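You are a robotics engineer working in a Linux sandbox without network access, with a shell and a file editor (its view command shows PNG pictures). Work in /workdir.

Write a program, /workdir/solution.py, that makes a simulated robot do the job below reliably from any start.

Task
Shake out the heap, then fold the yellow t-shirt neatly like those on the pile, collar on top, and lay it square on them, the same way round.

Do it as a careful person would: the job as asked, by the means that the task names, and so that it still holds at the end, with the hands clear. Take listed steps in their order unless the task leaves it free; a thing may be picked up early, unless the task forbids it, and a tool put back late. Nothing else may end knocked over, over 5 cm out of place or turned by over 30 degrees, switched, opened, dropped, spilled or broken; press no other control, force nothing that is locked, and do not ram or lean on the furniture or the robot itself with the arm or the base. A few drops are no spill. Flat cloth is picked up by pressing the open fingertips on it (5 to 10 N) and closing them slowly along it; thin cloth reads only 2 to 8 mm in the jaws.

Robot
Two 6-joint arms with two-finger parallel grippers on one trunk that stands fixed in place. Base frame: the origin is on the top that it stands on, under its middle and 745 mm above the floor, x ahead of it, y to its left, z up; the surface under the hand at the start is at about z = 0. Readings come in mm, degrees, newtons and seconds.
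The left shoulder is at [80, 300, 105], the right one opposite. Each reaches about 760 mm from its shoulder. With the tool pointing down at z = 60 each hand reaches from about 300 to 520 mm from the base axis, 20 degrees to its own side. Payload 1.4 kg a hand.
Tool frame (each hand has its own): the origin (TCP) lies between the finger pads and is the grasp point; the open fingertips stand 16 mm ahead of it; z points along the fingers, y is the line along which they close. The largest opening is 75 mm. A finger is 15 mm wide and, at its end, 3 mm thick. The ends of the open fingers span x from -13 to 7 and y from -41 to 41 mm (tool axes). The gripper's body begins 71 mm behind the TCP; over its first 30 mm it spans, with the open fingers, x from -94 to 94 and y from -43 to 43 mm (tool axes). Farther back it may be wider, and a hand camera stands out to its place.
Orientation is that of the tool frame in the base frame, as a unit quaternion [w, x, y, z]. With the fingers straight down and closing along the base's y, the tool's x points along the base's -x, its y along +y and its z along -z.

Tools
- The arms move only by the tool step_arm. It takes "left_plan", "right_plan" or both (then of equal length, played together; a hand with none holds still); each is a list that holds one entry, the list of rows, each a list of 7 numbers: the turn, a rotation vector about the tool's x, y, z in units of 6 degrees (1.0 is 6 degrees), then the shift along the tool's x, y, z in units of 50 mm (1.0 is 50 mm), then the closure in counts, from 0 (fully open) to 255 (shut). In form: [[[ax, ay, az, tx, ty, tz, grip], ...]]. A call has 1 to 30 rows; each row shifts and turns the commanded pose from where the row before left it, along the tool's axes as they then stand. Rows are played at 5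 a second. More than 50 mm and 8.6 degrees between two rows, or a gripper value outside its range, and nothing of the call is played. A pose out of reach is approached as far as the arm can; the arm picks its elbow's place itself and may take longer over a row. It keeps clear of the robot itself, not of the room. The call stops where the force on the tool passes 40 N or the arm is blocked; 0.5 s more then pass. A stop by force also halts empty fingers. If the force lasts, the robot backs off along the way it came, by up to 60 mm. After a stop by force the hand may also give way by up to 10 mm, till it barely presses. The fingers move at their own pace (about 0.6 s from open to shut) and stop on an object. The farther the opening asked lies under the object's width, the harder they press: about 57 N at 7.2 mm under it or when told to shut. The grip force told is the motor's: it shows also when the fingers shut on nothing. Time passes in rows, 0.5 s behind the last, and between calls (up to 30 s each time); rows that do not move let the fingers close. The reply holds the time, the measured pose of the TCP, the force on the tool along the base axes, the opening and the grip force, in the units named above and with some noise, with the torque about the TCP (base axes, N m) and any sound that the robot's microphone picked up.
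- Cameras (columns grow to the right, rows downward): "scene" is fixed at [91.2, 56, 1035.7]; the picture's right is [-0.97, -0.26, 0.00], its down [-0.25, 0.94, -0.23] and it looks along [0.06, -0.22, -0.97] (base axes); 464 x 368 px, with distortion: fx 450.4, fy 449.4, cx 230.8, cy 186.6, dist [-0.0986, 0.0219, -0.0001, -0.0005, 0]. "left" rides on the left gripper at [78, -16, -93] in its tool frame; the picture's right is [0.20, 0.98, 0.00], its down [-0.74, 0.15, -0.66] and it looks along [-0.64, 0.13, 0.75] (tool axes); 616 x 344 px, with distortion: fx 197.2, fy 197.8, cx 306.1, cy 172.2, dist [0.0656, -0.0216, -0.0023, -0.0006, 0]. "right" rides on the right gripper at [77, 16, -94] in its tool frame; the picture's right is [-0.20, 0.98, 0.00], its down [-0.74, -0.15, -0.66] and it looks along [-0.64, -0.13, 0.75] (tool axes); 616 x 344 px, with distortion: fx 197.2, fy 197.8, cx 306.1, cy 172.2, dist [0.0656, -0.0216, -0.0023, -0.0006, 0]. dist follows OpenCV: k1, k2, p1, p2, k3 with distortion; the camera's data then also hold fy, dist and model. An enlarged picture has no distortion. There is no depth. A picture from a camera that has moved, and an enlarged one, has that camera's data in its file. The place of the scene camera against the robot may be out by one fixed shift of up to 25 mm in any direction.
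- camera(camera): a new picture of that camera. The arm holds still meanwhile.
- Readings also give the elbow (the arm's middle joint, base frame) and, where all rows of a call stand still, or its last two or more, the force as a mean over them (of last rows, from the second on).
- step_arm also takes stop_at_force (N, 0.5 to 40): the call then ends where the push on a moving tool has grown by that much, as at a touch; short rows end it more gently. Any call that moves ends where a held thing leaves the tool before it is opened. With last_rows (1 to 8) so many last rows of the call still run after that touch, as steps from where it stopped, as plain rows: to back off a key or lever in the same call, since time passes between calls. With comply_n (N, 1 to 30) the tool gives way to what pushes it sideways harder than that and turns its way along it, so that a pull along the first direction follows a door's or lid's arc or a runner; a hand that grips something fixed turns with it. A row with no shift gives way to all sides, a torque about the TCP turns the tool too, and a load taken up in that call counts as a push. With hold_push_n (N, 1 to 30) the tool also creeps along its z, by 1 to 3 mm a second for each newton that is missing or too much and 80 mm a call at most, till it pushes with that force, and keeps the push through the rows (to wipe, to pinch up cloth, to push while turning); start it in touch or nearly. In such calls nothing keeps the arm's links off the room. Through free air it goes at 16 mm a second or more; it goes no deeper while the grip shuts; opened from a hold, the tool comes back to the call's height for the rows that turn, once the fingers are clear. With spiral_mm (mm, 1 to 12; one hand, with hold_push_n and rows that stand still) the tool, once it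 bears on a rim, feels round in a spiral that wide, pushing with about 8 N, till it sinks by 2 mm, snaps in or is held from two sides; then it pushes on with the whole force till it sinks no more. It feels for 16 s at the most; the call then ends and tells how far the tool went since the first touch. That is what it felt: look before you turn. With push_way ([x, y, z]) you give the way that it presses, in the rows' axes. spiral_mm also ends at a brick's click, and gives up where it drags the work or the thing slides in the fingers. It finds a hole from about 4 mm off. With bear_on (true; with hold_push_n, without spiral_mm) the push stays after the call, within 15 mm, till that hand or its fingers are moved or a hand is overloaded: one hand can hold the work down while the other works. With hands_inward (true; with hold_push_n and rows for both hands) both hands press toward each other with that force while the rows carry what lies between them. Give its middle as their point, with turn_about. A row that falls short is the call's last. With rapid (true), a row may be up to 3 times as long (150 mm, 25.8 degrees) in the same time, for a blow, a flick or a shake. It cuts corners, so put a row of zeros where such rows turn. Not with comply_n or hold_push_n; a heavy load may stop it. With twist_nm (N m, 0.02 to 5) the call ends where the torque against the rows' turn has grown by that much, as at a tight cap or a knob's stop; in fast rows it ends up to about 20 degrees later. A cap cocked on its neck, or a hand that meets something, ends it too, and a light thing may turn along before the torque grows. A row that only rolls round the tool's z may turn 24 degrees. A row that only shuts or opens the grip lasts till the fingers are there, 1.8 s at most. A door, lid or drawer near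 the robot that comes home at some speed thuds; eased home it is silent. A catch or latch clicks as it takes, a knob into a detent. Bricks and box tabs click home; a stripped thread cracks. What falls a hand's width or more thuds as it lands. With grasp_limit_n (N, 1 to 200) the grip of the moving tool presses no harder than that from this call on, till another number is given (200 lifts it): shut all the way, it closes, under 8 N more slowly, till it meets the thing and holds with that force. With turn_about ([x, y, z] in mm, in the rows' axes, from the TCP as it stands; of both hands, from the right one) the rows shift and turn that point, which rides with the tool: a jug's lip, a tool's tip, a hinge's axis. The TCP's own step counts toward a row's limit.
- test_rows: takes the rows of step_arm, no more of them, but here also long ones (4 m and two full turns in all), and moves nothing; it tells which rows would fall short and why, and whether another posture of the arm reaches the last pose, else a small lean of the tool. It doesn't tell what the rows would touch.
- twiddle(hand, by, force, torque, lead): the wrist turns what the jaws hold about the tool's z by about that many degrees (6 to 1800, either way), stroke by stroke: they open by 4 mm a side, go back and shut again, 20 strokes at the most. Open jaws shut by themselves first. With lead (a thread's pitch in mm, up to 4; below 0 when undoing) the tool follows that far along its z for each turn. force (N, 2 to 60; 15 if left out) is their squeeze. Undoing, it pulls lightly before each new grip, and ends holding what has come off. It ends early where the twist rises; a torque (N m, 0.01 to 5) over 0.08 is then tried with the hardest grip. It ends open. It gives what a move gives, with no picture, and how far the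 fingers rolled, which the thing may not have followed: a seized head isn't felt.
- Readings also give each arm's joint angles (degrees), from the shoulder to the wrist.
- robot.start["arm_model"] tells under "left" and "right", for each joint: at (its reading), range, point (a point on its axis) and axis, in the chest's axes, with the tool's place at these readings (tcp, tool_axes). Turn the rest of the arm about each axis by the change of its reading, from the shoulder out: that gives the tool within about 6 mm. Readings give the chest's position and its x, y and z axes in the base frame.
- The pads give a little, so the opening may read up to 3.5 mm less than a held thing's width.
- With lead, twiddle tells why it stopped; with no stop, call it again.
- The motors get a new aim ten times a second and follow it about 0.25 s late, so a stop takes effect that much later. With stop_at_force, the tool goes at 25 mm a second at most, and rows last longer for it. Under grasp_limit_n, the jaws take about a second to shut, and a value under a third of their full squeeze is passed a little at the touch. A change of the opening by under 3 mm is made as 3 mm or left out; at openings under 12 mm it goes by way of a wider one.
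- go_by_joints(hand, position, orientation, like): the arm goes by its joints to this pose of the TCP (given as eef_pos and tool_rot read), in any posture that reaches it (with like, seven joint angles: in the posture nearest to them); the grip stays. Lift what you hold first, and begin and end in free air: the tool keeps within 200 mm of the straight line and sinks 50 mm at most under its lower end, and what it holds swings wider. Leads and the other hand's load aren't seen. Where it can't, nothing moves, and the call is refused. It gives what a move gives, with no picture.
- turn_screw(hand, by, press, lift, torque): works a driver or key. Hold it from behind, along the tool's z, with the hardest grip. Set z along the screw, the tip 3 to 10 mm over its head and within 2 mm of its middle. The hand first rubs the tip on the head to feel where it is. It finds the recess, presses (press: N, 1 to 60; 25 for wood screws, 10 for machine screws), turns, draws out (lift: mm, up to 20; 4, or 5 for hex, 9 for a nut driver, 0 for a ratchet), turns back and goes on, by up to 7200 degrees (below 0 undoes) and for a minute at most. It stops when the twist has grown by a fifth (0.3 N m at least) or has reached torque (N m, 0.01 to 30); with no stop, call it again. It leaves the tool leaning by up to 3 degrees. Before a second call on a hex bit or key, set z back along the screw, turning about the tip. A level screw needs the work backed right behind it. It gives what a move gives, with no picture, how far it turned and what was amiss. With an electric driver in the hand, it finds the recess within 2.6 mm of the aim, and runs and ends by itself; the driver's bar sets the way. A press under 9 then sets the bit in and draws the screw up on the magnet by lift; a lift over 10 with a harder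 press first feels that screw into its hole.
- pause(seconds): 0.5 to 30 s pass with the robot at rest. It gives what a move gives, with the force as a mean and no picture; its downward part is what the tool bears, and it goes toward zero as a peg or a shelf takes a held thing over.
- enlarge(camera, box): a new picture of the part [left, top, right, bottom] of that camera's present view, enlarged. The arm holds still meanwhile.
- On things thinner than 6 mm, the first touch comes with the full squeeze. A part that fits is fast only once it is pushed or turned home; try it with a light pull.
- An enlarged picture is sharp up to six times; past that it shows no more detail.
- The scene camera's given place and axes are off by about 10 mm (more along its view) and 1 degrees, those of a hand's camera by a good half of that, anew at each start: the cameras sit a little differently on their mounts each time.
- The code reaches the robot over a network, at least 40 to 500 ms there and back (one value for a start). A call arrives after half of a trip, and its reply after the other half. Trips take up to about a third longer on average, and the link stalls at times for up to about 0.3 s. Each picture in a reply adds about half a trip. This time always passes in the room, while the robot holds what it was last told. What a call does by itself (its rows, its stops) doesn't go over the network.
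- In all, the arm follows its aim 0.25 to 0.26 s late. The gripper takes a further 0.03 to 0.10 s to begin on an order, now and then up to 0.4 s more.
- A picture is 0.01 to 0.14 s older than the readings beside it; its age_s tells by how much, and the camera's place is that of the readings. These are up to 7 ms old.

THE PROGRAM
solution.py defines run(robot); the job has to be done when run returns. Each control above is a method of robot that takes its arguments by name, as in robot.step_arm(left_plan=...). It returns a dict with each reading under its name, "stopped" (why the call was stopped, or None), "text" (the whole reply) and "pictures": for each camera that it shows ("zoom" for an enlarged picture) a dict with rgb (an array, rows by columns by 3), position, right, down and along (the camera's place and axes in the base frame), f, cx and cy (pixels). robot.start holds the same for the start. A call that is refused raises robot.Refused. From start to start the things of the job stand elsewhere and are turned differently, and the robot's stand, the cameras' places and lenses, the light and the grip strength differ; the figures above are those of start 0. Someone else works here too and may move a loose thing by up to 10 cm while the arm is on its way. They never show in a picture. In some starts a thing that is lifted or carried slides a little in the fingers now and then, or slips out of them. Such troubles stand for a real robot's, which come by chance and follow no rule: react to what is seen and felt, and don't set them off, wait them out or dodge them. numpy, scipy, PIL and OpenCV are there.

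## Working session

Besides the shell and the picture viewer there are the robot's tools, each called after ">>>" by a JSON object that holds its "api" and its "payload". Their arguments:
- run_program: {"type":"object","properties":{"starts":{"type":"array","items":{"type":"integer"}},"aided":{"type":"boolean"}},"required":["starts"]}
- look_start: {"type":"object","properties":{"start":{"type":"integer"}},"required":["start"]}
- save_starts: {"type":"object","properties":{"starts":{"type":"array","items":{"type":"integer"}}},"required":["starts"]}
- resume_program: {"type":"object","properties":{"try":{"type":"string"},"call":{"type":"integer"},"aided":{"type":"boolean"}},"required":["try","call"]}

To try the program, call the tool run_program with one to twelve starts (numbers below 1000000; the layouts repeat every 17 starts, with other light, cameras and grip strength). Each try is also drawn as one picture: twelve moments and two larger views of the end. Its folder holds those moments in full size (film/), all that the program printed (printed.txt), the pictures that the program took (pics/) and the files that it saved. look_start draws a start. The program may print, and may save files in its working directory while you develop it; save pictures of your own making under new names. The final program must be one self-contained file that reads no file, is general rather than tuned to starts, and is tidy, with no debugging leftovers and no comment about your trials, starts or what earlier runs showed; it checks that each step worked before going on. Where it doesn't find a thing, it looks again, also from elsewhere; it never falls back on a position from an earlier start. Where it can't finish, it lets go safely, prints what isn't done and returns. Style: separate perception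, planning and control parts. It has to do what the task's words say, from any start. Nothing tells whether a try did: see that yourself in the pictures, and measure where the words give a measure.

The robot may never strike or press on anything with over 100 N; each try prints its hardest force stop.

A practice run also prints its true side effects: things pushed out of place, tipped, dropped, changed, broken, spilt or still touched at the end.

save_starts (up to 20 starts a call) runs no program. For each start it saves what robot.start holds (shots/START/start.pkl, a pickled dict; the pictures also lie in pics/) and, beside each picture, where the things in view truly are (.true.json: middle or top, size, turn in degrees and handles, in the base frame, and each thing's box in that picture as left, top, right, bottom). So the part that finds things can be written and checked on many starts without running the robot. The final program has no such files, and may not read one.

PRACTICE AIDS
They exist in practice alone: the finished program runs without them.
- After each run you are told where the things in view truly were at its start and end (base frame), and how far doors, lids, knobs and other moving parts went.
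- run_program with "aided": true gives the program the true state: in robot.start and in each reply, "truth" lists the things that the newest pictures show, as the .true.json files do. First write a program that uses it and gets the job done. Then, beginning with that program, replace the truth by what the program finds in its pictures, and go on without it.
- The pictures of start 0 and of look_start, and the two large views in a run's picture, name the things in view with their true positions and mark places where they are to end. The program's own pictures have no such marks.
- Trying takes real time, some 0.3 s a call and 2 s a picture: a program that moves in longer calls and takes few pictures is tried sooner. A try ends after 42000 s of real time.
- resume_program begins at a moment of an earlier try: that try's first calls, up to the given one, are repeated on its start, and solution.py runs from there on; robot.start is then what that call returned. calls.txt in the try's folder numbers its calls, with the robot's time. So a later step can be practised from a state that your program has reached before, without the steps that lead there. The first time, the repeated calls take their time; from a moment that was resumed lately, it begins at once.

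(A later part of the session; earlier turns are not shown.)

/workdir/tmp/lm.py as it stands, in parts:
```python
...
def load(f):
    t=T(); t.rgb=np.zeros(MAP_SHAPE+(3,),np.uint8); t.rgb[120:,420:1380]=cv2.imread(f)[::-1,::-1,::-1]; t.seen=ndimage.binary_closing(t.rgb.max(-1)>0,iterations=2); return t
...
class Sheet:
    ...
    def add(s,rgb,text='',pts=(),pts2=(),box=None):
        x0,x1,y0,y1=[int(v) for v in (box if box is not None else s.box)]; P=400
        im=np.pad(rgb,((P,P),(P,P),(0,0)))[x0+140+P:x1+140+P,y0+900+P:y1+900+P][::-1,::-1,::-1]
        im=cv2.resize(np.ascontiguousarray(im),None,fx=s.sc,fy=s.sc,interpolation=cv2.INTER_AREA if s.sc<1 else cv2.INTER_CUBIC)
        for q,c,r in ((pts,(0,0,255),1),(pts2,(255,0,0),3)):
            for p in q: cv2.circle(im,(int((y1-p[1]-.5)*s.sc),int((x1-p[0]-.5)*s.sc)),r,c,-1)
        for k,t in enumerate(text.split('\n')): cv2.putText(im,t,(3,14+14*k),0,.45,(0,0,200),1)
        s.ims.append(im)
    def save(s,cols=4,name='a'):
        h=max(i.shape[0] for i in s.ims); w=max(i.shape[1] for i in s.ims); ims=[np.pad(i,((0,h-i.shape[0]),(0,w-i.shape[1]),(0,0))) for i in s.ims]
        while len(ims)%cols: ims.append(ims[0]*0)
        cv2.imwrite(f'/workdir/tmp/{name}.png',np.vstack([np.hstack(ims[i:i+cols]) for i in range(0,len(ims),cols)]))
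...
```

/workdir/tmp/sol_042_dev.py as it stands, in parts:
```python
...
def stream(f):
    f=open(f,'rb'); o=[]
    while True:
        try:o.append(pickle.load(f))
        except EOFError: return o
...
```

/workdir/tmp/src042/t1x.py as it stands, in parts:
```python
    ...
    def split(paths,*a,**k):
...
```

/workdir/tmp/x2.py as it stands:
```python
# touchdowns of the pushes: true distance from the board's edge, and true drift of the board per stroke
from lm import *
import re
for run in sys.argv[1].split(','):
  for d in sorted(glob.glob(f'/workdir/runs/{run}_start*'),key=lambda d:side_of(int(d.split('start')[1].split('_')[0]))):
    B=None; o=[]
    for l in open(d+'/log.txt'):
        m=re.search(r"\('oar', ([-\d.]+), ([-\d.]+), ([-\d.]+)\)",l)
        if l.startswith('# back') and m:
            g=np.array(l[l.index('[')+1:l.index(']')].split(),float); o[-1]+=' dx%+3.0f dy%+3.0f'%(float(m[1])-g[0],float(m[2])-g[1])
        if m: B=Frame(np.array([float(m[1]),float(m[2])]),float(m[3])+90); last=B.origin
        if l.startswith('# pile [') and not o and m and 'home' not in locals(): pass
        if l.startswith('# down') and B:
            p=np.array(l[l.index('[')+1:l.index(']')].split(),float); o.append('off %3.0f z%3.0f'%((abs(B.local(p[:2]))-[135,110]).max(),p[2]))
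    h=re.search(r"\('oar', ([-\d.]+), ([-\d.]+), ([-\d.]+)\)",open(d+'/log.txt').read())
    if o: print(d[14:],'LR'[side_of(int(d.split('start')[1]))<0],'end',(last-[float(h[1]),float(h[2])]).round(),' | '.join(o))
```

View /workdir/tmp/a.png

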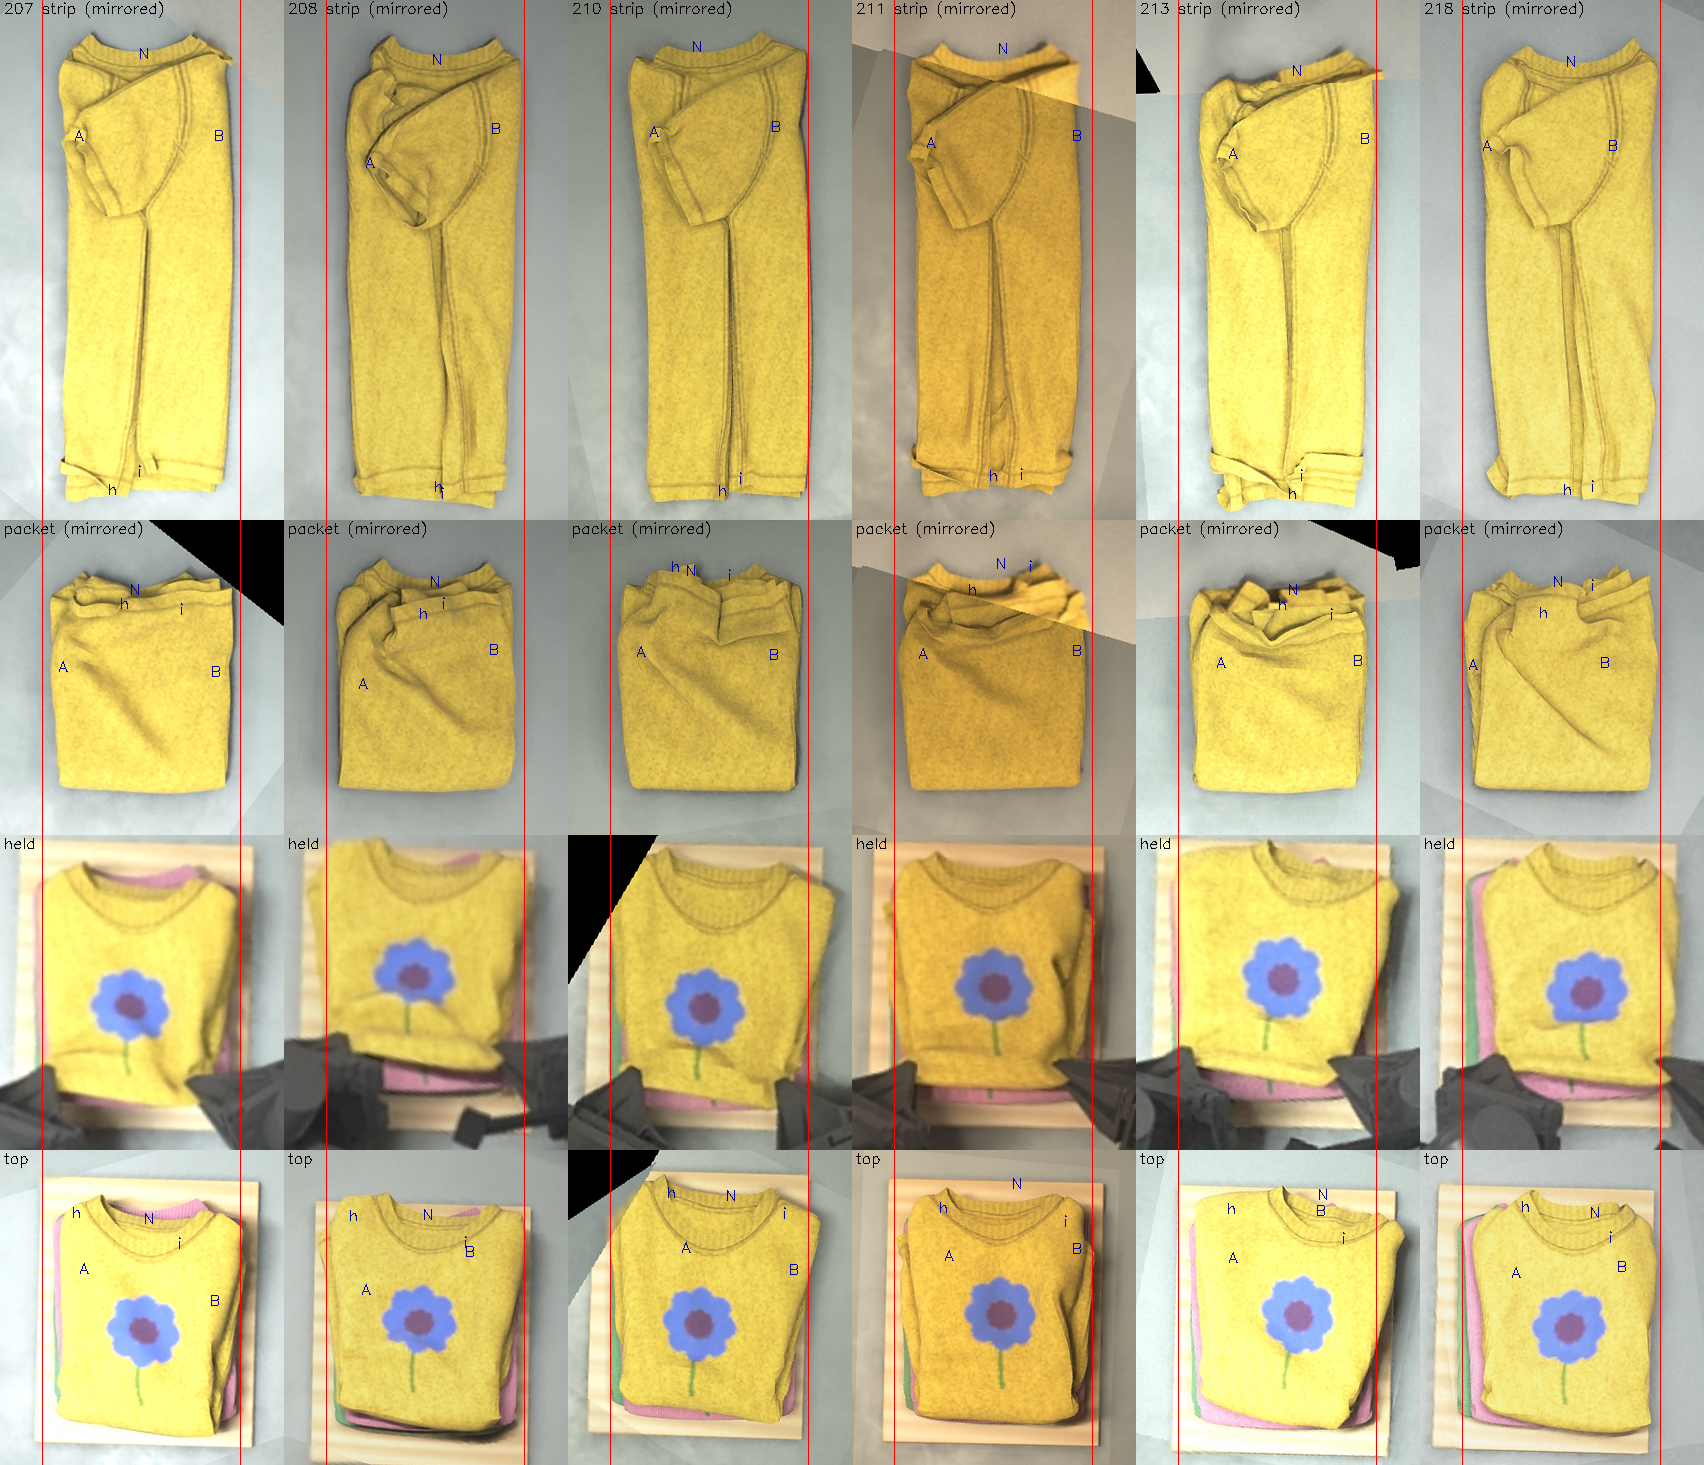

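```bash
cd /workdir; grep -n "^# pile\|^# goal\|^# back\|^# down\|^# pushed\|^# margins\|hold_push_n=25" runs/042_start208/log.txt | cut -c1-300; echo; grep -n "^# pile\|^# goal\|^# back\|^# down\|^# pushed\|^# margins\|NoWay" runs/042_start212/log.txt | cut -c1-300
```

```text
9:# pile at [191.8 569.5] 17956.0 [ 95.3 553.1]
59:# pile [ 87.3 562.9] -2.4 0.95 34006.0 [294.   2.] [('t-s', 233.0, 14.0, 73.0), ('pin', 76.0, 579.0, -92.0), ('gre', 86.0, 580.0, -95.0), ('oar', 81.0, 583.0, -93.0)]
289:# pile [ 98.7 578.2] -4.1 0.95 35643.0 [293.    0.5] [('t-s', 293.0, -117.0, 60.0), ('pin', 76.0, 579.0, -92.0), ('gre', 86.0, 580.0, -95.0), ('oar', 81.0, 583.0, -93.0)]
290:# goal [413.8 136. ] 17.80971246049073
293:246 step_arm real=1781 t=318.3 left_plan=24 hold_push_n=25.0 | l [230.4, 539.4, 58.7] F=[-8, 5, 28] gap=74.0
294:247 step_arm real=1790 t=323.7 left_plan=24 hold_push_n=25.0 | l [363.1, 233.5, 53.9] F=[-2, 9, 26] gap=74.0
295:248 step_arm real=1794 t=325.5 left_plan=6 hold_push_n=25.0 | l [398.6, 157.1, 51.6] F=[-5, 7, 26] gap=74.0
296:249 step_arm real=1795 t=326.4 left_plan=1 hold_push_n=25.0 | l [398.9, 155.2, 53.0] F=[-5, 8, 28] gap=73.6
297:250 step_arm real=1797 t=327.4 left_plan=2 hold_push_n=25.0 | l [398.2, 159.6, 51.2] F=[-1, 0, 28] gap=74.4
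303:# pile [413.8 150.7] 16.8 0.97 36141.0 [293.3   0.4] [('t-s', 293.0, -117.0, 60.0), ('pin', 404.0, 158.0, -72.0), ('gre', 410.0, 169.0, -74.0), ('oar', 398.0, 164.0, -73.0)]
333:# margins [  4.5  -3.4 -11.9   5.6] [309.2   5.9] [('t-s', 389.0, 158.0, 90.0), ('pin', 404.0, 158.0, -72.0), ('gre', 410.0, 169.0, -74.0), ('oar', 398.0, 164.0, -73.0)]
344:# down [467.7  15.7  -5. ] [3.2 0.7 6. ]
353:# pushed [379.7 182.4  -1.4] [379.7 196.2   2.2] [12.6 18.8 26.8] [12.2 18.4 28.5] [-2.2 -7.   1.9]
362:# back [345.4 293.2] 12 -> [364.  281.3] 8 1.0 [('t-s', 335.0, 290.0, 88.0), ('pin', 350.0, 289.0, -80.0), ('gre', 358.0, 301.0, -83.0), ('oar', 344.0, 296.0, -81.0)]
368:# down [425.1 142.6  -2.7] [-0.2 -0.8  4.1]
377:# pushed [354.5 326.9  -2.1] [350.9 339.8   0. ] [13.9 -4.4 21.3] [12.8 -5.3 23.4] [ 0.7 -1.4  0.6]
384:# back [286.3 429.8] 13 -> [307.9 416.1] 15 1.0 [('t-s', 280.0, 424.0, 88.0), ('pin', 295.0, 424.0, -74.0), ('gre', 302.0, 437.0, -77.0), ('oar', 288.0, 432.0, -75.0)]
390:# down [371.5 284.4  -4.6] [ 1.1 -0.8  4.7]
399:# pushed [274.1 475.1   3.9] [270.8 486.2   0. ] [14.3 -6.1 22.9] [14.2 -5.9 23.3] [ 2.1 -1.1  0.3]
406:# back [218.7 578.2] 14 -> [230.3 556.3] 15 0.98 [('t-s', 205.0, 560.0, 88.0), ('pin', 220.0, 560.0, -74.0), ('gre', 228.0, 571.0, -77.0), ('oar', 239.0, 523.0, -77.0)]
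411:# down [411.7 534.6  -1.4] [ 0.5 -1.5  3.7]
420:# pushed [233.1 511.5   7.6] [217.5 510.9   2.5] [-90.1 -15.   29. ] [-90.1 -16.9  28. ] [ 3.5 -0.3  1.7]
427:# back [ 90.7 578.2] 0 -> [121.8 561.6] 6 0.88 [('t-s', 86.0, 573.0, 87.0), ('pin', 99.0, 572.0, -83.0), ('gre', 110.0, 579.0, -86.0), ('oar', 179.0, 540.0, -67.0)]
430:# down [298.3 500.4   6.4] [ 2.6 -1.7  8.6]
435:# pushed [231.2 493.4  10.6] [218.8 501.3   1.1] [ 92.4 -24.4  11.4] [ 92.3 -24.5  11. ] [-2.2 -0.8 -0.7]
442:# back [ 88.9 573.2] 2 -> [116.5 564.7] 5 0.92 [('t-s', 85.0, 573.0, 87.0), ('pin', 98.0, 572.0, -83.0), ('gre', 110.0, 580.0, -86.0), ('oar', 179.0, 540.0, -66.0)]
445:# down [290.3 502.9   6.5] [ 0.5 -1.3  9.6]
450:# pushed [229.4 496.1   9.8] [219.  502.2   1.1] [ 92.2 -24.3  11.4] [ 92.  -24.4  11.1] [-2.2 -0.5 -0.1]
457:# back [ 89.3 574.7] 2 -> [119.7 562.6] 5 0.82 [('t-s', 84.0, 573.0, 87.0), ('pin', 98.0, 572.0, -83.0), ('gre', 109.0, 580.0, -86.0), ('oar', 178.0, 541.0, -66.0)]
461:# down [294.5 498.8   6.7] [ 0.5 -2.7  7. ]
466:# pushed [228.1 494.5  10. ] [218.1 500.4   1.1] [ 91.8 -24.3  11.9] [ 91.5 -24.3  11.3] [ 1.5  1.5 -0.2]
473:# back [ 89.1 573.9] 2 -> [116.1 561.1] 3 0.87 [('t-s', 84.0, 573.0, 87.0), ('pin', 97.0, 572.0, -83.0), ('gre', 108.0, 580.0, -86.0), ('oar', 178.0, 541.0, -66.0)]
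476:# down [288.5 493.8   6.8] [ 2.2 -1.1  7.5]
481:# pushed [227.3 490.7  11. ] [215.6 495.8   1.1] [ 90.4 -23.8  11.9] [ 90.3 -24.1  11.9] [ 2.8  1.4 -0.5]
488:# back [ 88.2 572.2] 0 -> [112.2 562.1] 4 0.86 [('t-s', 84.0, 573.0, 87.0), ('pin', 97.0, 572.0, -83.0), ('gre', 108.0, 580.0, -85.0), ('oar', 177.0, 541.0, -66.0)]

9:# pile at [ 401.3 -502.5] 33708.0 [ 380.7 -569.4]
55:# pile [ 380.3 -583.9] -154.0 0.95 36314.0 [289.7  -0.6] [('t-s', 252.0, 7.0, 73.0), ('pin', 380.0, -575.0, 116.0), ('gre', 373.0, -581.0, 113.0), ('oar', 377.0, -582.0, 114.0)]
285:# pile [ 380.9 -574.8] -154.9 0.9 34791.0 [290.6  -0.7] [('t-s', 447.0, -27.0, 47.0), ('pin', 380.0, -575.0, 116.0), ('gre', 373.0, -581.0, 113.0), ('oar', 377.0, -582.0, 114.0)]
286:# goal [ 365.  -249.6] -178.8929397551156
300:# pile [ 380.8 -259.6] -169.3 0.96 35882.0 [288.5   1. ] [('t-s', 447.0, -27.0, 47.0), ('pin', 381.0, -258.0, 101.0), ('gre', 370.0, -271.0, 98.0), ('oar', 377.0, -265.0, 100.0)]
330:# margins [  3.6 -15.    1.2  12.3] [294.9  11.5] [('t-s', 395.0, -265.0, 92.0), ('pin', 381.0, -258.0, 101.0), ('gre', 370.0, -271.0, 98.0), ('oar', 377.0, -265.0, 100.0)]
343:# down [ 368.3 -117.    -3.2] [2.7 2.5 6.1]
352:# pushed [ 342.5 -313.3    3.7] [ 343.5 -320.     0. ] [ 25.4  10.9 -21.9] [ 25.7  10.4 -21.6] [2.  2.8 1.3]
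359:# back [ 376.8 -417.2] -154 -> [ 389.2 -396.6] -156 1.0 [('t-s', 404.0, -405.0, 91.0), ('pin', 389.0, -401.0, 115.0), ('gre', 382.0, -408.0, 113.0), ('oar', 387.0, -410.0, 114.0)]
365:# down [ 379.3 -244.6   -4.7] [0.4 0.3 3.1]
374:# pushed [ 389.  -452.2   -5.1] [ 390.9 -460.6    0. ] [ 24.2  10.  -20.6] [ 24.5   9.9 -21.8] [-2.7  5.9  6.8]
381:# back [ 385.9 -575. ] -156 -> [ 416.8 -546.8] -159 1.0 [('t-s', 429.0, -555.0, 91.0), ('pin', 415.0, -551.0, 113.0), ('gre', 407.0, -559.0, 110.0), ('oar', 412.0, -560.0, 112.0)]
389:    raise NoWay("no way to push the pile")
390:<run_path>.NoWay: no way to push the pile
```

View /workdir/runs/042_start208/film.png

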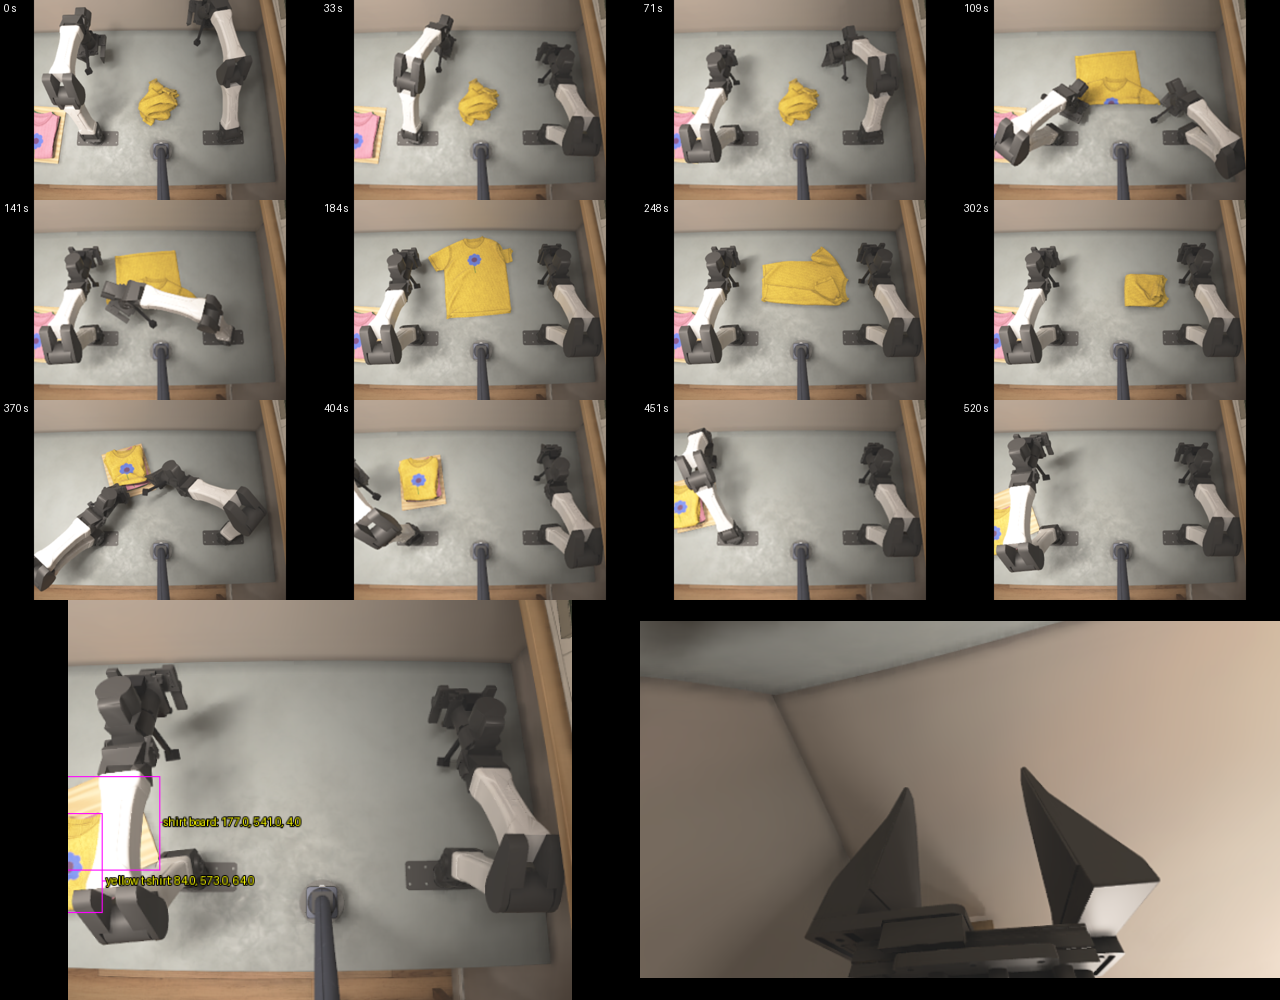

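```bash
cd /workdir; sed -n 384,427p runs/042_start208/log.txt | cut -c1-230; for s in 205 211 213; do echo == $s; grep -n -B12 -A6 "STOP" runs/042_start$s/log.txt | grep -v "camera\|enlarge" | cut -c1-200 | tail -19; done
```

```text
# back [286.3 429.8] 13 -> [307.9 416.1] 15 1.0 [('t-s', 280.0, 424.0, 88.0), ('pin', 295.0, 424.0, -74.0), ('gre', 302.0, 437.0, -77.0), ('oar', 288.0, 432.0, -75.0)]
315 step_arm real=2485 t=428.1 left_plan=7 rapid=True | l [357.7, 288.4, 152.5] F=[0, -1, 1] gap=0.0
316 step_arm real=2486 t=429.5 left_plan=4 rapid=True | l [360.2, 287.1, 23.9] F=[0, 1, 1] gap=0.0
317 step_arm real=2487 t=430.4 left_plan=1 | l [359.9, 286.7, 21.8] F=[-1, 0, 0] gap=0.0
318 step_arm real=2488 t=431.2 left_plan=1 | l [359.7, 286.8, 19.4] F=[-2, 0, 0] gap=0.0
319 step_arm real=2488 t=432.0 left_plan=1 | l [359.9, 286.8, 18.5] F=[1, -1, 5] gap=0.0
# down [371.5 284.4  -4.6] [ 1.1 -0.8  4.7]
# part [371.5 284.4  -4.6] [ 1.1 -0.8  4.7]
320 step_arm real=2490 t=433.6 left_plan=5 hold_push_n=5.0 | l [359.1, 289.2, 18.6] F=[0, -5, 8] gap=0.0
# part [370.8 286.4  -4.7] [ 0.5 -5.3  8.2]
321 step_arm real=2507 t=435.4 left_plan=5 hold_push_n=5.0 | l [328.1, 352.8, 25.4] F=[4, -3, 4] gap=0.0
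# part [340.6 353.1   2.7] [ 3.5 -2.7  3.6]
322 step_arm real=2534 t=437.0 left_plan=5 hold_push_n=9.0 | l [294.1, 410.7, 25.2] F=[4, -2, 2] gap=0.0
# part [307.8 414.3   3.7] [ 3.5 -2.1  2. ]
323 step_arm real=2566 t=438.6 left_plan=5 hold_push_n=9.0 | l [260.0, 467.9, 24.2] F=[2, -1, 0] gap=0.0
# pushed [274.1 475.1   3.9] [270.8 486.2   0. ] [14.3 -6.1 22.9] [14.2 -5.9 23.3] [ 2.1 -1.1  0.3]
324 camera real=2569 t=None camera=left TRUE own=[[293, 640, 58], [294, 527, 57], [227, 611, 67], [286, 524, 71]] neck=[312, 572, 51] open=0.27 top=88.0
325 step_arm real=2588 t=440.0 left_plan=3 | l [269.9, 428.0, 41.4] F=[0, 1, -2] gap=0.0
326 step_arm real=2589 t=441.6 left_plan=5 | l [270.4, 428.0, 142.6] F=[-1, 0, -1] gap=0.0
327 go_by_joints real=2590 t=442.5 hand=left position=[266.7557017592465, 436.6381682491183, 123.8541710996204] orientation=[-0.05163630240566107, -0.13129645472645235, 0.9680739556354561, 0.2071901292785365] like=[-15.4, 4.3, 0.0
328 step_arm real=2591 t=444.2 left_plan=5 rapid=True | l [95.8, 571.6, 342.8] F=[0, 0, -1] gap=0.0
329 camera real=2592 t=None camera=left TRUE own=[[293, 640, 58], [294, 527, 56], [227, 611, 67], [287, 524, 71]] neck=[312, 571, 51] open=0.27 top=88.0
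# back [218.7 578.2] 14 -> [230.3 556.3] 15 0.98 [('t-s', 205.0, 560.0, 88.0), ('pin', 220.0, 560.0, -74.0), ('gre', 228.0, 571.0, -77.0), ('oar', 239.0, 523.0, -77.0)]
330 step_arm real=2594 t=446.6 left_plan=6 rapid=True | l [402.1, 532.5, 155.5] F=[1, 0, 0] gap=0.0
331 step_arm real=2595 t=448.0 left_plan=4 rapid=True | l [404.9, 531.4, 27.0] F=[0, 0, 1] gap=0.0
332 step_arm real=2595 t=448.9 left_plan=1 | l [403.8, 531.4, 24.2] F=[0, 0, 1] gap=0.0
333 step_arm real=2596 t=449.7 left_plan=1 | l [403.7, 531.8, 22.0] F=[0, -2, 4] gap=0.0
# down [411.7 534.6  -1.4] [ 0.5 -1.5  3.7]
# part [411.7 534.6  -1.4] [ 0.5 -1.5  3.7]
334 step_arm real=2597 t=451.3 left_plan=5 hold_push_n=5.0 | l [399.4, 533.2, 21.5] F=[4, -3, 4] gap=0.0
# part [408.8 535.6  -1.9] [ 4.2 -3.1  4.5]
335 step_arm real=2613 t=453.0 left_plan=5 hold_push_n=5.0 | l [348.3, 522.8, 20.7] F=[5, 2, 0] gap=0.0
# part [360.  524.6  -2.4] [ 5.2  1.7 -0.2]
336 step_arm real=2629 t=454.6 left_plan=5 hold_push_n=5.0 | l [331.9, 537.7, 25.0] F=[17, 8, -1] gap=0.0
# part [348.4 542.3   6.7] [16.8  8.3 -1.1]
337 step_arm real=2647 t=456.1 left_plan=4 hold_push_n=9.0 | l [221.9, 503.5, 25.2] F=[4, 0, 2] gap=0.0
# pushed [233.1 511.5   7.6] [217.5 510.9   2.5] [-90.1 -15.   29. ] [-90.1 -16.9  28. ] [ 3.5 -0.3  1.7]
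338 camera real=2650 t=None camera=left TRUE own=[[184, 639, 58], [170, 527, 56], [115, 620, 67], [162, 525, 70]] neck=[195, 568, 51] open=0.27 top=87.0
339 step_arm real=2661 t=457.6 left_plan=3 | l [256.9, 501.3, 42.1] F=[-2, 0, 0] gap=0.0
340 step_arm real=2663 t=459.3 left_plan=5 | l [256.0, 501.3, 142.4] F=[0, 0, 0] gap=0.0
341 go_by_joints real=2663 t=460.1 hand=left position=[250.68170748658468, 503.67976499440476, 129.0050106363208] orientation=[-0.28885650511214783, 0.6711539774177688, 0.6811075192297753, 0.04697664631884622] like=[-19.3, 1.7, 0.
342 step_arm real=2665 t=462.1 left_plan=6 rapid=True | l [24.3, 520.1, 345.0] F=[0, -1, -1] gap=0.0
343 camera real=2666 t=None camera=left TRUE own=[[184, 639, 58], [169, 527, 56], [115, 620, 67], [161, 525, 70]] neck=[194, 568, 51] open=0.27 top=87.0
# back [ 90.7 578.2] 0 -> [121.8 561.6] 6 0.88 [('t-s', 86.0, 573.0, 87.0), ('pin', 99.0, 572.0, -83.0), ('gre', 110.0, 579.0, -86.0), ('oar', 179.0, 540.0, -67.0)]
== 205
--
401-# back [ 387.7 -497.4] -161 -> [ 395.8 -491.4] -165 1.0 [('t-s', 404.0, -496.0, 88.0), ('pin', 391.0, -496.0, 106.0), ('gre', 381.0, -508.0, 103.0), ('oar', 385.0, -497.0, 103.0)]
402-320 step_arm real=2866 t=387.5 right_plan=8 rapid=True | r [391.4, -337.2, 149.1] F=[-2, -1, -1] gap=0.0
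403-321 step_arm real=2867 t=388.8 right_plan=4 rapid=True | r [393.9, -337.6, 18.3] F=[0, -1, 1] gap=0.0
404-322 step_arm real=2867 t=389.6 right_plan=1 | r [394.4, -337.9, 16.5] F=[-1, 0, 0] gap=0.0
405-323 step_arm real=2868 t=390.3 right_plan=1 | r [395.4, -337.7, 14.5] F=[0, 0, 1] gap=0.0
406-324 step_arm real=2869 t=391.1 right_plan=1 | r [395.0, -337.7, 13.9] F=[0, 2, 5] gap=0.0
407-# down [ 396.8 -340.3   -5. ] [0.4 1.9 5.4]
408-# part [ 396.8 -340.3   -5. ] [0.4 1.9 5.4]
409-325 step_arm real=2870 t=392.6 right_plan=5 hold_push_n=5.0 | r [395.2, -341.3, 14.3] F=[-1, 9, 11] gap=0.0
410-# part [ 396.8 -343.3   -4.9] [-1.3  9.2 10.6]
411-326 step_arm real=2885 t=394.2 right_plan=5 hold_push_n=5.0 | r [392.9, -418.1, 18.7] F=[2, 2, 0] gap=0.0
412-# part [ 395.5 -420.3   -0.3] [2.2 1.9 0.4]
413:327 step_arm real=2914 t=395.7 right_plan=4 hold_push_n=8.684127434076027 | r [387.8, -443.6, 16.0] F=[-2, 0, 1] gap=0.0 STOP stopped in row 4 (right hand): the force on the tool passed its limit 
414-# pushed [ 391.2 -444.    -3.7] [ 387.8 -486.     0. ] [ 17.2   9.  -15.1] [ 18.9   7.8 -22.7] [-2.5 -0.5  0.7]
416-329 step_arm real=2923 t=396.9 right_plan=3 | r [375.2, -399.0, 31.5] F=[2, -1, 0] gap=0.0
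417-330 step_arm real=2924 t=398.5 right_plan=5 | r [374.2, -398.3, 132.1] F=[0, -1, -1] gap=0.0
418-331 go_by_joints real=2925 t=399.3 hand=right position=[371.7477352875845, -400.4864690930627, 133.7830396060937] orientation=[0.060469940550037314, -0.15089366808341229, 0.9770875743826775, -0.13
419-332 step_arm real=2927 t=401.8 right_plan=9 rapid=True | r [336.0, -488.6, 352.6] F=[0, -1, 2] gap=0.0
== 211
--
510-# back [216.8 536.3] 22 -> [236.4 512.7] 23 0.65 [('t-s', 248.0, 498.0, 95.0), ('pin', 256.0, 504.0, -68.0), ('gre', 264.0, 513.0, -71.0), ('oar', 257.0, 514.0, -69.0)]
511-406 step_arm real=3505 t=546.6 left_plan=5 rapid=True | l [322.4, 368.6, 147.2] F=[1, 1, 1] gap=0.0
512-407 step_arm real=3506 t=548.0 left_plan=4 rapid=True | l [325.9, 369.4, 15.4] F=[0, 0, 0] gap=0.0
513-408 step_arm real=3506 t=548.9 left_plan=1 | l [325.5, 369.2, 13.6] F=[0, 0, 1] gap=0.0
514-409 step_arm real=3507 t=549.7 left_plan=1 | l [325.8, 369.1, 12.1] F=[-1, 0, 3] gap=0.0
515-410 step_arm real=3508 t=550.6 left_plan=1 | l [325.7, 369.4, 12.0] F=[0, 0, 3] gap=0.0
516-# down [300.9 383.   -3.1] [ 0.1 -0.4  2.9]
517-# part [300.9 383.   -3.1] [ 0.1 -0.4  2.9]
518-411 step_arm real=3509 t=552.2 left_plan=5 hold_push_n=5.0 | l [324.7, 375.1, 13.0] F=[6, -7, 10] gap=0.0
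519-# part [299.6 387.2  -3.1] [ 6.  -6.6  9.8]
520-412 step_arm real=3514 t=553.9 left_plan=5 hold_push_n=5.0 | l [289.9, 448.8, 16.7] F=[3, -1, -1] gap=0.0
521-# part [263.2 455.1   0.2] [ 3.  -1.1 -0.9]
522:413 step_arm real=3526 t=555.4 left_plan=5 hold_push_n=7.372964259697266 | l [282.0, 466.3, 16.4] F=[1, 0, 1] gap=0.0 STOP stopped in row 5 (left hand): the force on the tool passed its limit at 4
523-# pushed [255.6 468.4  -2.4] [189.4 585.8   0. ] [23.5 -5.5 16.3] [20.7 -8.5 22.4] [ 0.8 -0.5  1.1]
525-415 step_arm real=3531 t=556.8 left_plan=3 | l [297.5, 419.4, 32.3] F=[1, 0, -1] gap=0.0
526-416 step_arm real=3532 t=558.5 left_plan=5 | l [293.7, 419.2, 132.8] F=[0, -1, -2] gap=0.0
527-417 go_by_joints real=3533 t=559.4 hand=left position=[293.78970861446635, 418.8164816220878, 134.97637652923035] orientation=[0.020459712041551305, -0.18497596522610296, 0.9747736182066301, 0.123
528-418 step_arm real=3534 t=562.0 left_plan=9 rapid=True | l [183.7, 569.5, 368.5] F=[-1, -2, -2] gap=0.0
== 213
--
424-# back [306.6 438.7] 2 -> [344.3 406.1] 2 0.89 [('t-s', 334.0, 402.0, 93.0), ('pin', 338.0, 412.0, -86.0), ('gre', 349.0, 419.0, -89.0), ('oar', 340.0, 419.0, -88.0)]
425-345 step_arm real=3271 t=451.9 left_plan=7 rapid=True | l [396.3, 261.0, 147.6] F=[0, 0, 1] gap=0.0
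426-346 step_arm real=3272 t=453.3 left_plan=4 rapid=True | l [397.6, 261.9, 18.2] F=[0, -1, 1] gap=0.0
427-347 step_arm real=3273 t=454.1 left_plan=1 | l [397.9, 261.9, 16.1] F=[-1, 1, 0] gap=0.0
428-348 step_arm real=3273 t=454.8 left_plan=1 | l [397.7, 261.3, 14.6] F=[1, 0, 0] gap=0.0
429-349 step_arm real=3274 t=455.6 left_plan=1 | l [397.9, 262.0, 13.7] F=[3, -2, 8] gap=0.0
430-# down [398.9 264.4  -3.6] [ 3.3 -2.1  8.3]
431-# part [398.9 264.4  -3.6] [ 3.3 -2.1  8.3]
432-350 step_arm real=3275 t=457.2 left_plan=5 hold_push_n=5.0 | l [397.4, 264.2, 14.1] F=[3, -8, 10] gap=0.0
433-# part [398.4 266.2  -3.5] [ 2.9 -7.9 10. ]
434-351 step_arm real=3285 t=458.9 left_plan=5 hold_push_n=5.0 | l [373.9, 333.2, 15.8] F=[4, -2, 0] gap=0.0
435-# part [376.  336.2  -1. ] [ 4.2 -1.6 -0.1]
436:352 step_arm real=3302 t=460.4 left_plan=5 hold_push_n=6.579672891593589 | l [366.0, 350.4, 15.3] F=[-2, 1, 0] gap=0.0 STOP stopped in row 5 (left hand): the force on the tool passed its limit at 
437-# pushed [368.9 352.5  -2. ] [342.6 403.7   0. ] [ 3.4  2.4 18.2] [ 0.8 -0.3 24. ] [-1.8  0.7 -0.3]
439-354 step_arm real=3311 t=461.7 left_plan=3 | l [368.4, 305.6, 32.7] F=[0, 0, 0] gap=0.0
440-355 step_arm real=3312 t=463.4 left_plan=5 | l [366.3, 306.5, 132.0] F=[-2, 0, -1] gap=0.0
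441-356 go_by_joints real=3312 t=464.2 hand=left position=[365.9908031582516, 305.728952972102, 133.4770522547227] orientation=[0.0237501298471801, -0.050224420093533506, 0.9873980569409816, 0.1481840
442-357 step_arm real=3313 t=465.9 left_plan=5 rapid=True | l [223.4, 577.7, 290.7] F=[1, 1, 0] gap=0.0
```

```bash
cd /workdir/tmp; python x2.py 042 | cut -c1-250
```

```text
042_start212 R end [35. 22.] off  37 z -3 dx+10 dy +7 | off  44 z -5 dx+26 dy+15
042_start205 R end [ 6. -2.] off  45 z -2 dx +2 dy+23 | off  39 z -5 dx -3 dy +0 | off  40 z -5 dx +8 dy+20 | off  39 z -4 dx -8 dy -6
042_start204 R end [11. -1.] off  41 z -2 dx +2 dy +3 | off  45 z -4 dx +6 dy +3 | off  45 z -4 dx+12 dy+10 | off  46 z -4 dx -2 dy -2
042_start209 R end [ 3. 11.] off  41 z -0 dx+13 dy -2 | off  43 z -2 dx+14 dy +4
042_start216 R end [ 3. 13.] off  39 z -2 dx+12 dy +7 | off  37 z -3 dx+13 dy+15
042_start208 L end [ 96. -42.] off  52 z -5 dx -1 dy +3 | off  54 z -3 dx +2 dy +2 | off  54 z -5 dx+20 dy-55 | off  36 z -1 dx+88 dy-38 | off -27 z  6 dx+90 dy-33 | off -31 z  6 dx+89 dy-34 | off -24 z  7 dx+89 dy-33 | off -22 z  7 dx+89 dy-31
042_start213 L end [-11.   5.] off  43 z  1 dx+28 dy -2 | off  44 z -2 dx+33 dy-20 | off  47 z -4 dx+26 dy-24 | off  38 z -3 dx+30 dy-12 | off  39 z  2 dx -4 dy -2 | off  23 z  2 dx +1 dy +0
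042_start210 L end [11.  3.] off  29 z -3 dx+18 dy -8 | off  33 z -1 dx+23 dy -6 | off  27 z -3 dx+28 dy-21 | off  23 z -2 dx+40 dy +6
042_start218 L end [  3. -21.] off  36 z -2 dx+13 dy +6 | off  38 z -2 dx+20 dy -7 | off  38 z -3 dx+38 dy-26 | off  26 z  0 dx+14 dy-17
042_start211 L end [-22.  -2.] off  25 z -5 dx+33 dy -6 | off  35 z -1 dx+35 dy-28 | off  -4 z -3 dx+40 dy-22 | off  28 z -3 dx+84 dy-105 | off  37 z -3 dx+15 dy-24 | off  49 z -2 dx +8 dy-12 | off  49 z -1 dx +7 dy-10 | off  50 z -1 dx +7 dy-10
042_start207 L end [-15.   2.] off  37 z -3 dx+24 dy +2 | off  43 z -0 dx+24 dy -9 | off  42 z -2 dx+28 dy +2 | off  38 z -0 dx -4 dy +2
```

```bash
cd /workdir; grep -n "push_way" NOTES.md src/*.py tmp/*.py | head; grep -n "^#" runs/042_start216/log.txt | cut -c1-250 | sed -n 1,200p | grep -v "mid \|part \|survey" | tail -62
```

```text
170:# opened [20, 34] [2.0, 2.3]
180:# located hem [141.2   0.3] -6.4 0.91 149254.0
219:# located hem [141.7   2.3] -6.8 0.9 148599.0
222:# take {'left': array([ 149.6, -135.6,   16.6,   20.2,  -14. ,    3.4]), 'right': array([ 426.4, -244.2,   16.2,    2.2,   -4.3,    7.8])} {'right': array([433.1,  -3.6,  29.7, -18.8,  26.5,  -9. ]), 'left': array([160.6,   3.2,  24.1, -33.8,  -0
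230:# pinched right Scoop 38 lag 1.2 gap 2.7 [-3.3 -1.3 -3.6]
231:# pinched left Scoop 38 lag 3.2 gap 2.5 [-4.  -4.9 -0.4]
234:# corrected 1.0 {'right': array([-3.1,  1.7]), 'left': array([-2.7,  5.7])}
240:# opened [38, 38] [2.5, 2.5]
250:# located side [140.5   4.2] -6.4 0.84 103143.0
253:# take {'left': array([477.4, 179.4,  16.6, -15.4,   9.4, -10.9]), 'right': array([180.4, 130.9,  16.6, -24.4, -14.2,  -2.3])} {'left': array([431.3, -57. ,  29.2,   2.6,  36. ,   1.6]), 'right': array([162.2,   9.5,  26.8,   2.6,   6.5,  34.3])}
260:# pinched left Scoop 38 lag 3.8 gap 2.0 [ 1.7  3.5 -2.5]
261:# pinched right Scoop 38 lag 4.5 gap 2.3 [-2.8  6.3  3.8]
264:# corrected 1.0 {'left': array([ 0.5, -3.9]), 'right': array([-4.2, -5.5])}
270:# opened [38, 38] [2.0, 2.2]
280:# located side [130.1  13.2] -6.3 0.88 69217.0
283:# take {'left': array([163. , -61.7,  16.6,  -6.3, -11. ,   9.3])} {'left': array([172.7, -24. ,  26.4,  -6.3, -39.5, -29.8])}
290:# pinched left Scoop 33 lag 2.6 gap 2.5 [-5.5 -2.1  1.8]
291:# corrected 1.0 {'left': array([-4.9,  3.2])}
294:# opened [38] [2.3]
302:# located tuck [131.3  67.2] -14.8 0.93 68252.0
305:# take {'left': array([ 175. ,  110.1,   16.6, -131.8,   -4.4,  -22.9]), 'right': array([160. , -14.5,  15.4, 120.2,  -9.8,  40.6])} {'left': array([521.6,  28.6,  32.8, -68.8,  14.5, -37.3]), 'right': array([ 482.5, -101.7,   30.9,   30.2,    7.
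319:# pinched left Scoop 45 lag -1.0 gap 1.4 [ 0.5 -1.1  4.6]
320:# pinched right Scoop 45 lag -3.4 gap 3.8 [0.4 6.3 8.3]
333:# pinched left Scoop 45 lag -3.4 gap 1.6 [ 6.2 -8.1  6.4]
339:# opened [8, 38] [1.6, 3.4]
343:# Missed the fingers did not catch the cloth
350:# located half [132.3  65. ] -14.6 0.86 66500.0
353:# take {'left': array([ 193.4,  102.4,   16.1, -113.6,   -1.8,  -34.1]), 'right': array([164.4,  -3.4,  15.4, 129.4, -16.1,  38.5])} {'left': array([ 502.7,   23.7,   32.7, -104.6,    9.4,  -35.5]), 'right': array([487. , -96. ,  30.9,  28.4,   8
365:# pinched left Scoop 45 lag -1.8 gap 3.1 [ 1.  -2.   5.2]
366:# pinched right Scoop 45 lag -2.6 gap 4.5 [-2.2  6.8  7.3]
369:# corrected 1.0 {'left': array([-1.9, -1.3]), 'right': array([5.4, 4.7])}
375:# opened [48, 48] [3.1, 4.3]
383:# located half [129.7  64. ] -14.9 0.96 36186.0
384:# packet [219.7 179. ]
387:# pile [ 325.  -564.6] 173.7 0.95 35571.0 [288.5   0.4] [('t-s', 444.0, -19.0, 46.0), ('pin', 333.0, -559.0, 84.0), ('gre', 323.0, -557.0, 81.0), ('oar', 327.0, -563.0, 83.0)]
388:# goal [ 365.2 -262.2] 172.2686991474045
401:# pile [ 349.4 -260.8] 173.1 0.96 35387.0 [287.4   0.9] [('t-s', 444.0, -19.0, 46.0), ('pin', 366.0, -261.0, 83.0), ('gre', 356.0, -258.0, 80.0), ('oar', 360.0, -266.0, 82.0)]
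402:# goal [ 365.2 -297.2] 172.2686991474045
414:# pile [ 352. -292.] 171.8 0.96 35377.0 [287.5   0.9] [('t-s', 444.0, -19.0, 46.0), ('pin', 369.0, -293.0, 82.0), ('gre', 359.0, -290.0, 79.0), ('oar', 363.0, -297.0, 81.0)]
417:# take {'left': array([ 391.7,   82.5,   15.7, -104.9,    4.7,  -38.5]), 'right': array([351.1, -76.4,  16.3, -77.9,  11.7,  14.8])} {'right': array([ 420.2, -389.8,   84.8, -125.2,    6.9,    9.8]), 'left': array([ 444.2, -202.3,   79.8, -116.2,
431:# pinched right Scoop 48 lag -5.0 gap 6.5 [3.5 7.9 2.6]
432:# pinched left Scoop 48 lag -2.7 gap 4.1 [ 2.2 -2.1  2. ]
445:# pinched left Scoop 48 lag -4.1 gap 8.5 [ 7.2 -7.9  3.8]
454:# opened [38, 38] [0.0, 5.2]
458:# Missed the shirt slipped from the fingers
464:# located half [96.2 77.8] -6.4 0.46 24160.0
467:# take {'left': array([367.6, 130.7,  15.3, -87.4,  16.3, -39.3]), 'right': array([352.3, -18.4,  16.4,  83.6,  16.6,  18.3])} {'right': array([ 410.2, -385.9,   83.9,   90.8,   17.6,   28.3]), 'left': array([ 434.7, -208.4,   79.8, -116.2,   11.
480:# pinched right Scoop 48 lag -3.2 gap 2.0 [3.4 1.3 1.5]
481:# pinched left Scoop 48 lag -4.5 gap 7.4 [ 4.8 -5.2  6.2]
493:# pinched right Scoop 48 lag -1.0 gap 2.5 [6.5 4.1 1.6]
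499:# opened [38, 38] [1.8, 7.2]
503:# Missed the fingers did not catch the cloth
507:# located half [130.5 129.7] -17.3 0.43 24697.0
508:# Setback the folded shirt has come apart
509:# Traceback (most recent call last):
525:# Traceback (most recent call last):
552:# down [ 370.5 -147.6   -1.7] [2.3 1.9 4.1]
561:# pushed [ 344.7 -314.2   -3.2] [ 343.  -326.6    0. ] [ -7.4  -2.3 -21.5] [ -6.5  -2.7 -23.8] [4.1 8.2 9.4]
568:# back [ 334.5 -428.3] 174 -> [ 338.9 -416.9] 175 1.0 [('t-s', 414.0, 46.0, 83.0), ('pin', 352.0, -414.0, 84.0), ('gre', 342.0, -412.0, 82.0), ('oar', 346.0, -421.0, 83.0)]
573:# down [ 358.7 -274.    -3. ] [1.2 1.3 3.7]
582:# pushed [ 336.  -443.6   -3.7] [ 334.9 -463.9    0. ] [ -6.9  -1.9 -19.7] [ -6.2  -2.6 -23.9] [ 4.9 13.6 19.1]
589:# back [ 317.  -564.6] 174 -> [ 329.7 -544.6] 175 1.0 [('t-s', 414.0, 46.0, 83.0), ('pin', 336.0, -542.0, 85.0), ('gre', 326.0, -541.0, 82.0), ('oar', 330.0, -550.0, 84.0)]
```

```bash
cd /workdir/tmp; ls ../runs/042_start216/ | grep -v "^pics" | tr '\n' ' '; cat > y2.py <<'E'
# y2.py RUN start names [scale] [x0,x1,y0,y1]: maps of one try
from lm import *
S=Sheet(float(sys.argv[4]) if len(sys.argv)>4 else .6, eval(sys.argv[5]) if len(sys.argv)>5 else (100,640,-300,300)); d=f'/workdir/runs/{sys.argv[1]}_start{sys.argv[2]}'
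for f,marks,lines,truth in stream(d+'/maps.pkl'):
    if sys.argv[3]=='all' or f[8:-4] in sys.argv[3].split(','): S.add(load(d+'/'+f).rgb,f[4:-4],lines[1] if len(lines)>1 else (),[m for m in marks if m is not None])
S.save(int(sys.argv[6]) if len(sys.argv)>6 else 5)
E
python y2.py 042 216 heap,cuff,hem,side,tuck,half,p4,p5 .58
```

```text
calls.txt film film.png keep.pkl log.txt map_074_pile.png map_077_heap.png map_098_cuff.png map_141_cuff.png map_161_hem.png map_198_hem.png map_211_p2.png map_221_side.png map_233_p3.png map_243_side.png map_259_tuck.png map_281_p4.png map_291_half.png map_304_p4.png map_312_half.png map_314_pile.png map_326_pile.png map_337_pile.png map_362_p5.png map_371_half.png map_391_p5.png map_398_half.png map_416_back.png map_430_back.png maps.pkl printed.txt probe_2_held_left.jpg probe_2_held_right.jpg probe_2_opened_left.jpg probe_2_opened_right.jpg probe_2_pinched_left.jpg probe_2_pinched_right.jpg probe_3_held_left.jpg probe_3_held_right.jpg probe_3_opened_left.jpg probe_3_opened_right.jpg probe_3_pinched_left.jpg probe_3_pinched_right.jpg probe_4_held_left.jpg probe_4_held_right.jpg probe_4_opened_left.jpg probe_4_opened_right.jpg probe_4_pinched_left.jpg probe_4_pinched_right.jpg probe_5_held_left.jpg probe_5_held_right.jpg probe_5_opened_left.jpg probe_5_opened_right.jpg probe_5_pinched_left.jpg probe_5_pinched_right.jpg probe_5_pushed_right.jpg probe_6_home.jpg recs.pkl solution.py 
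```

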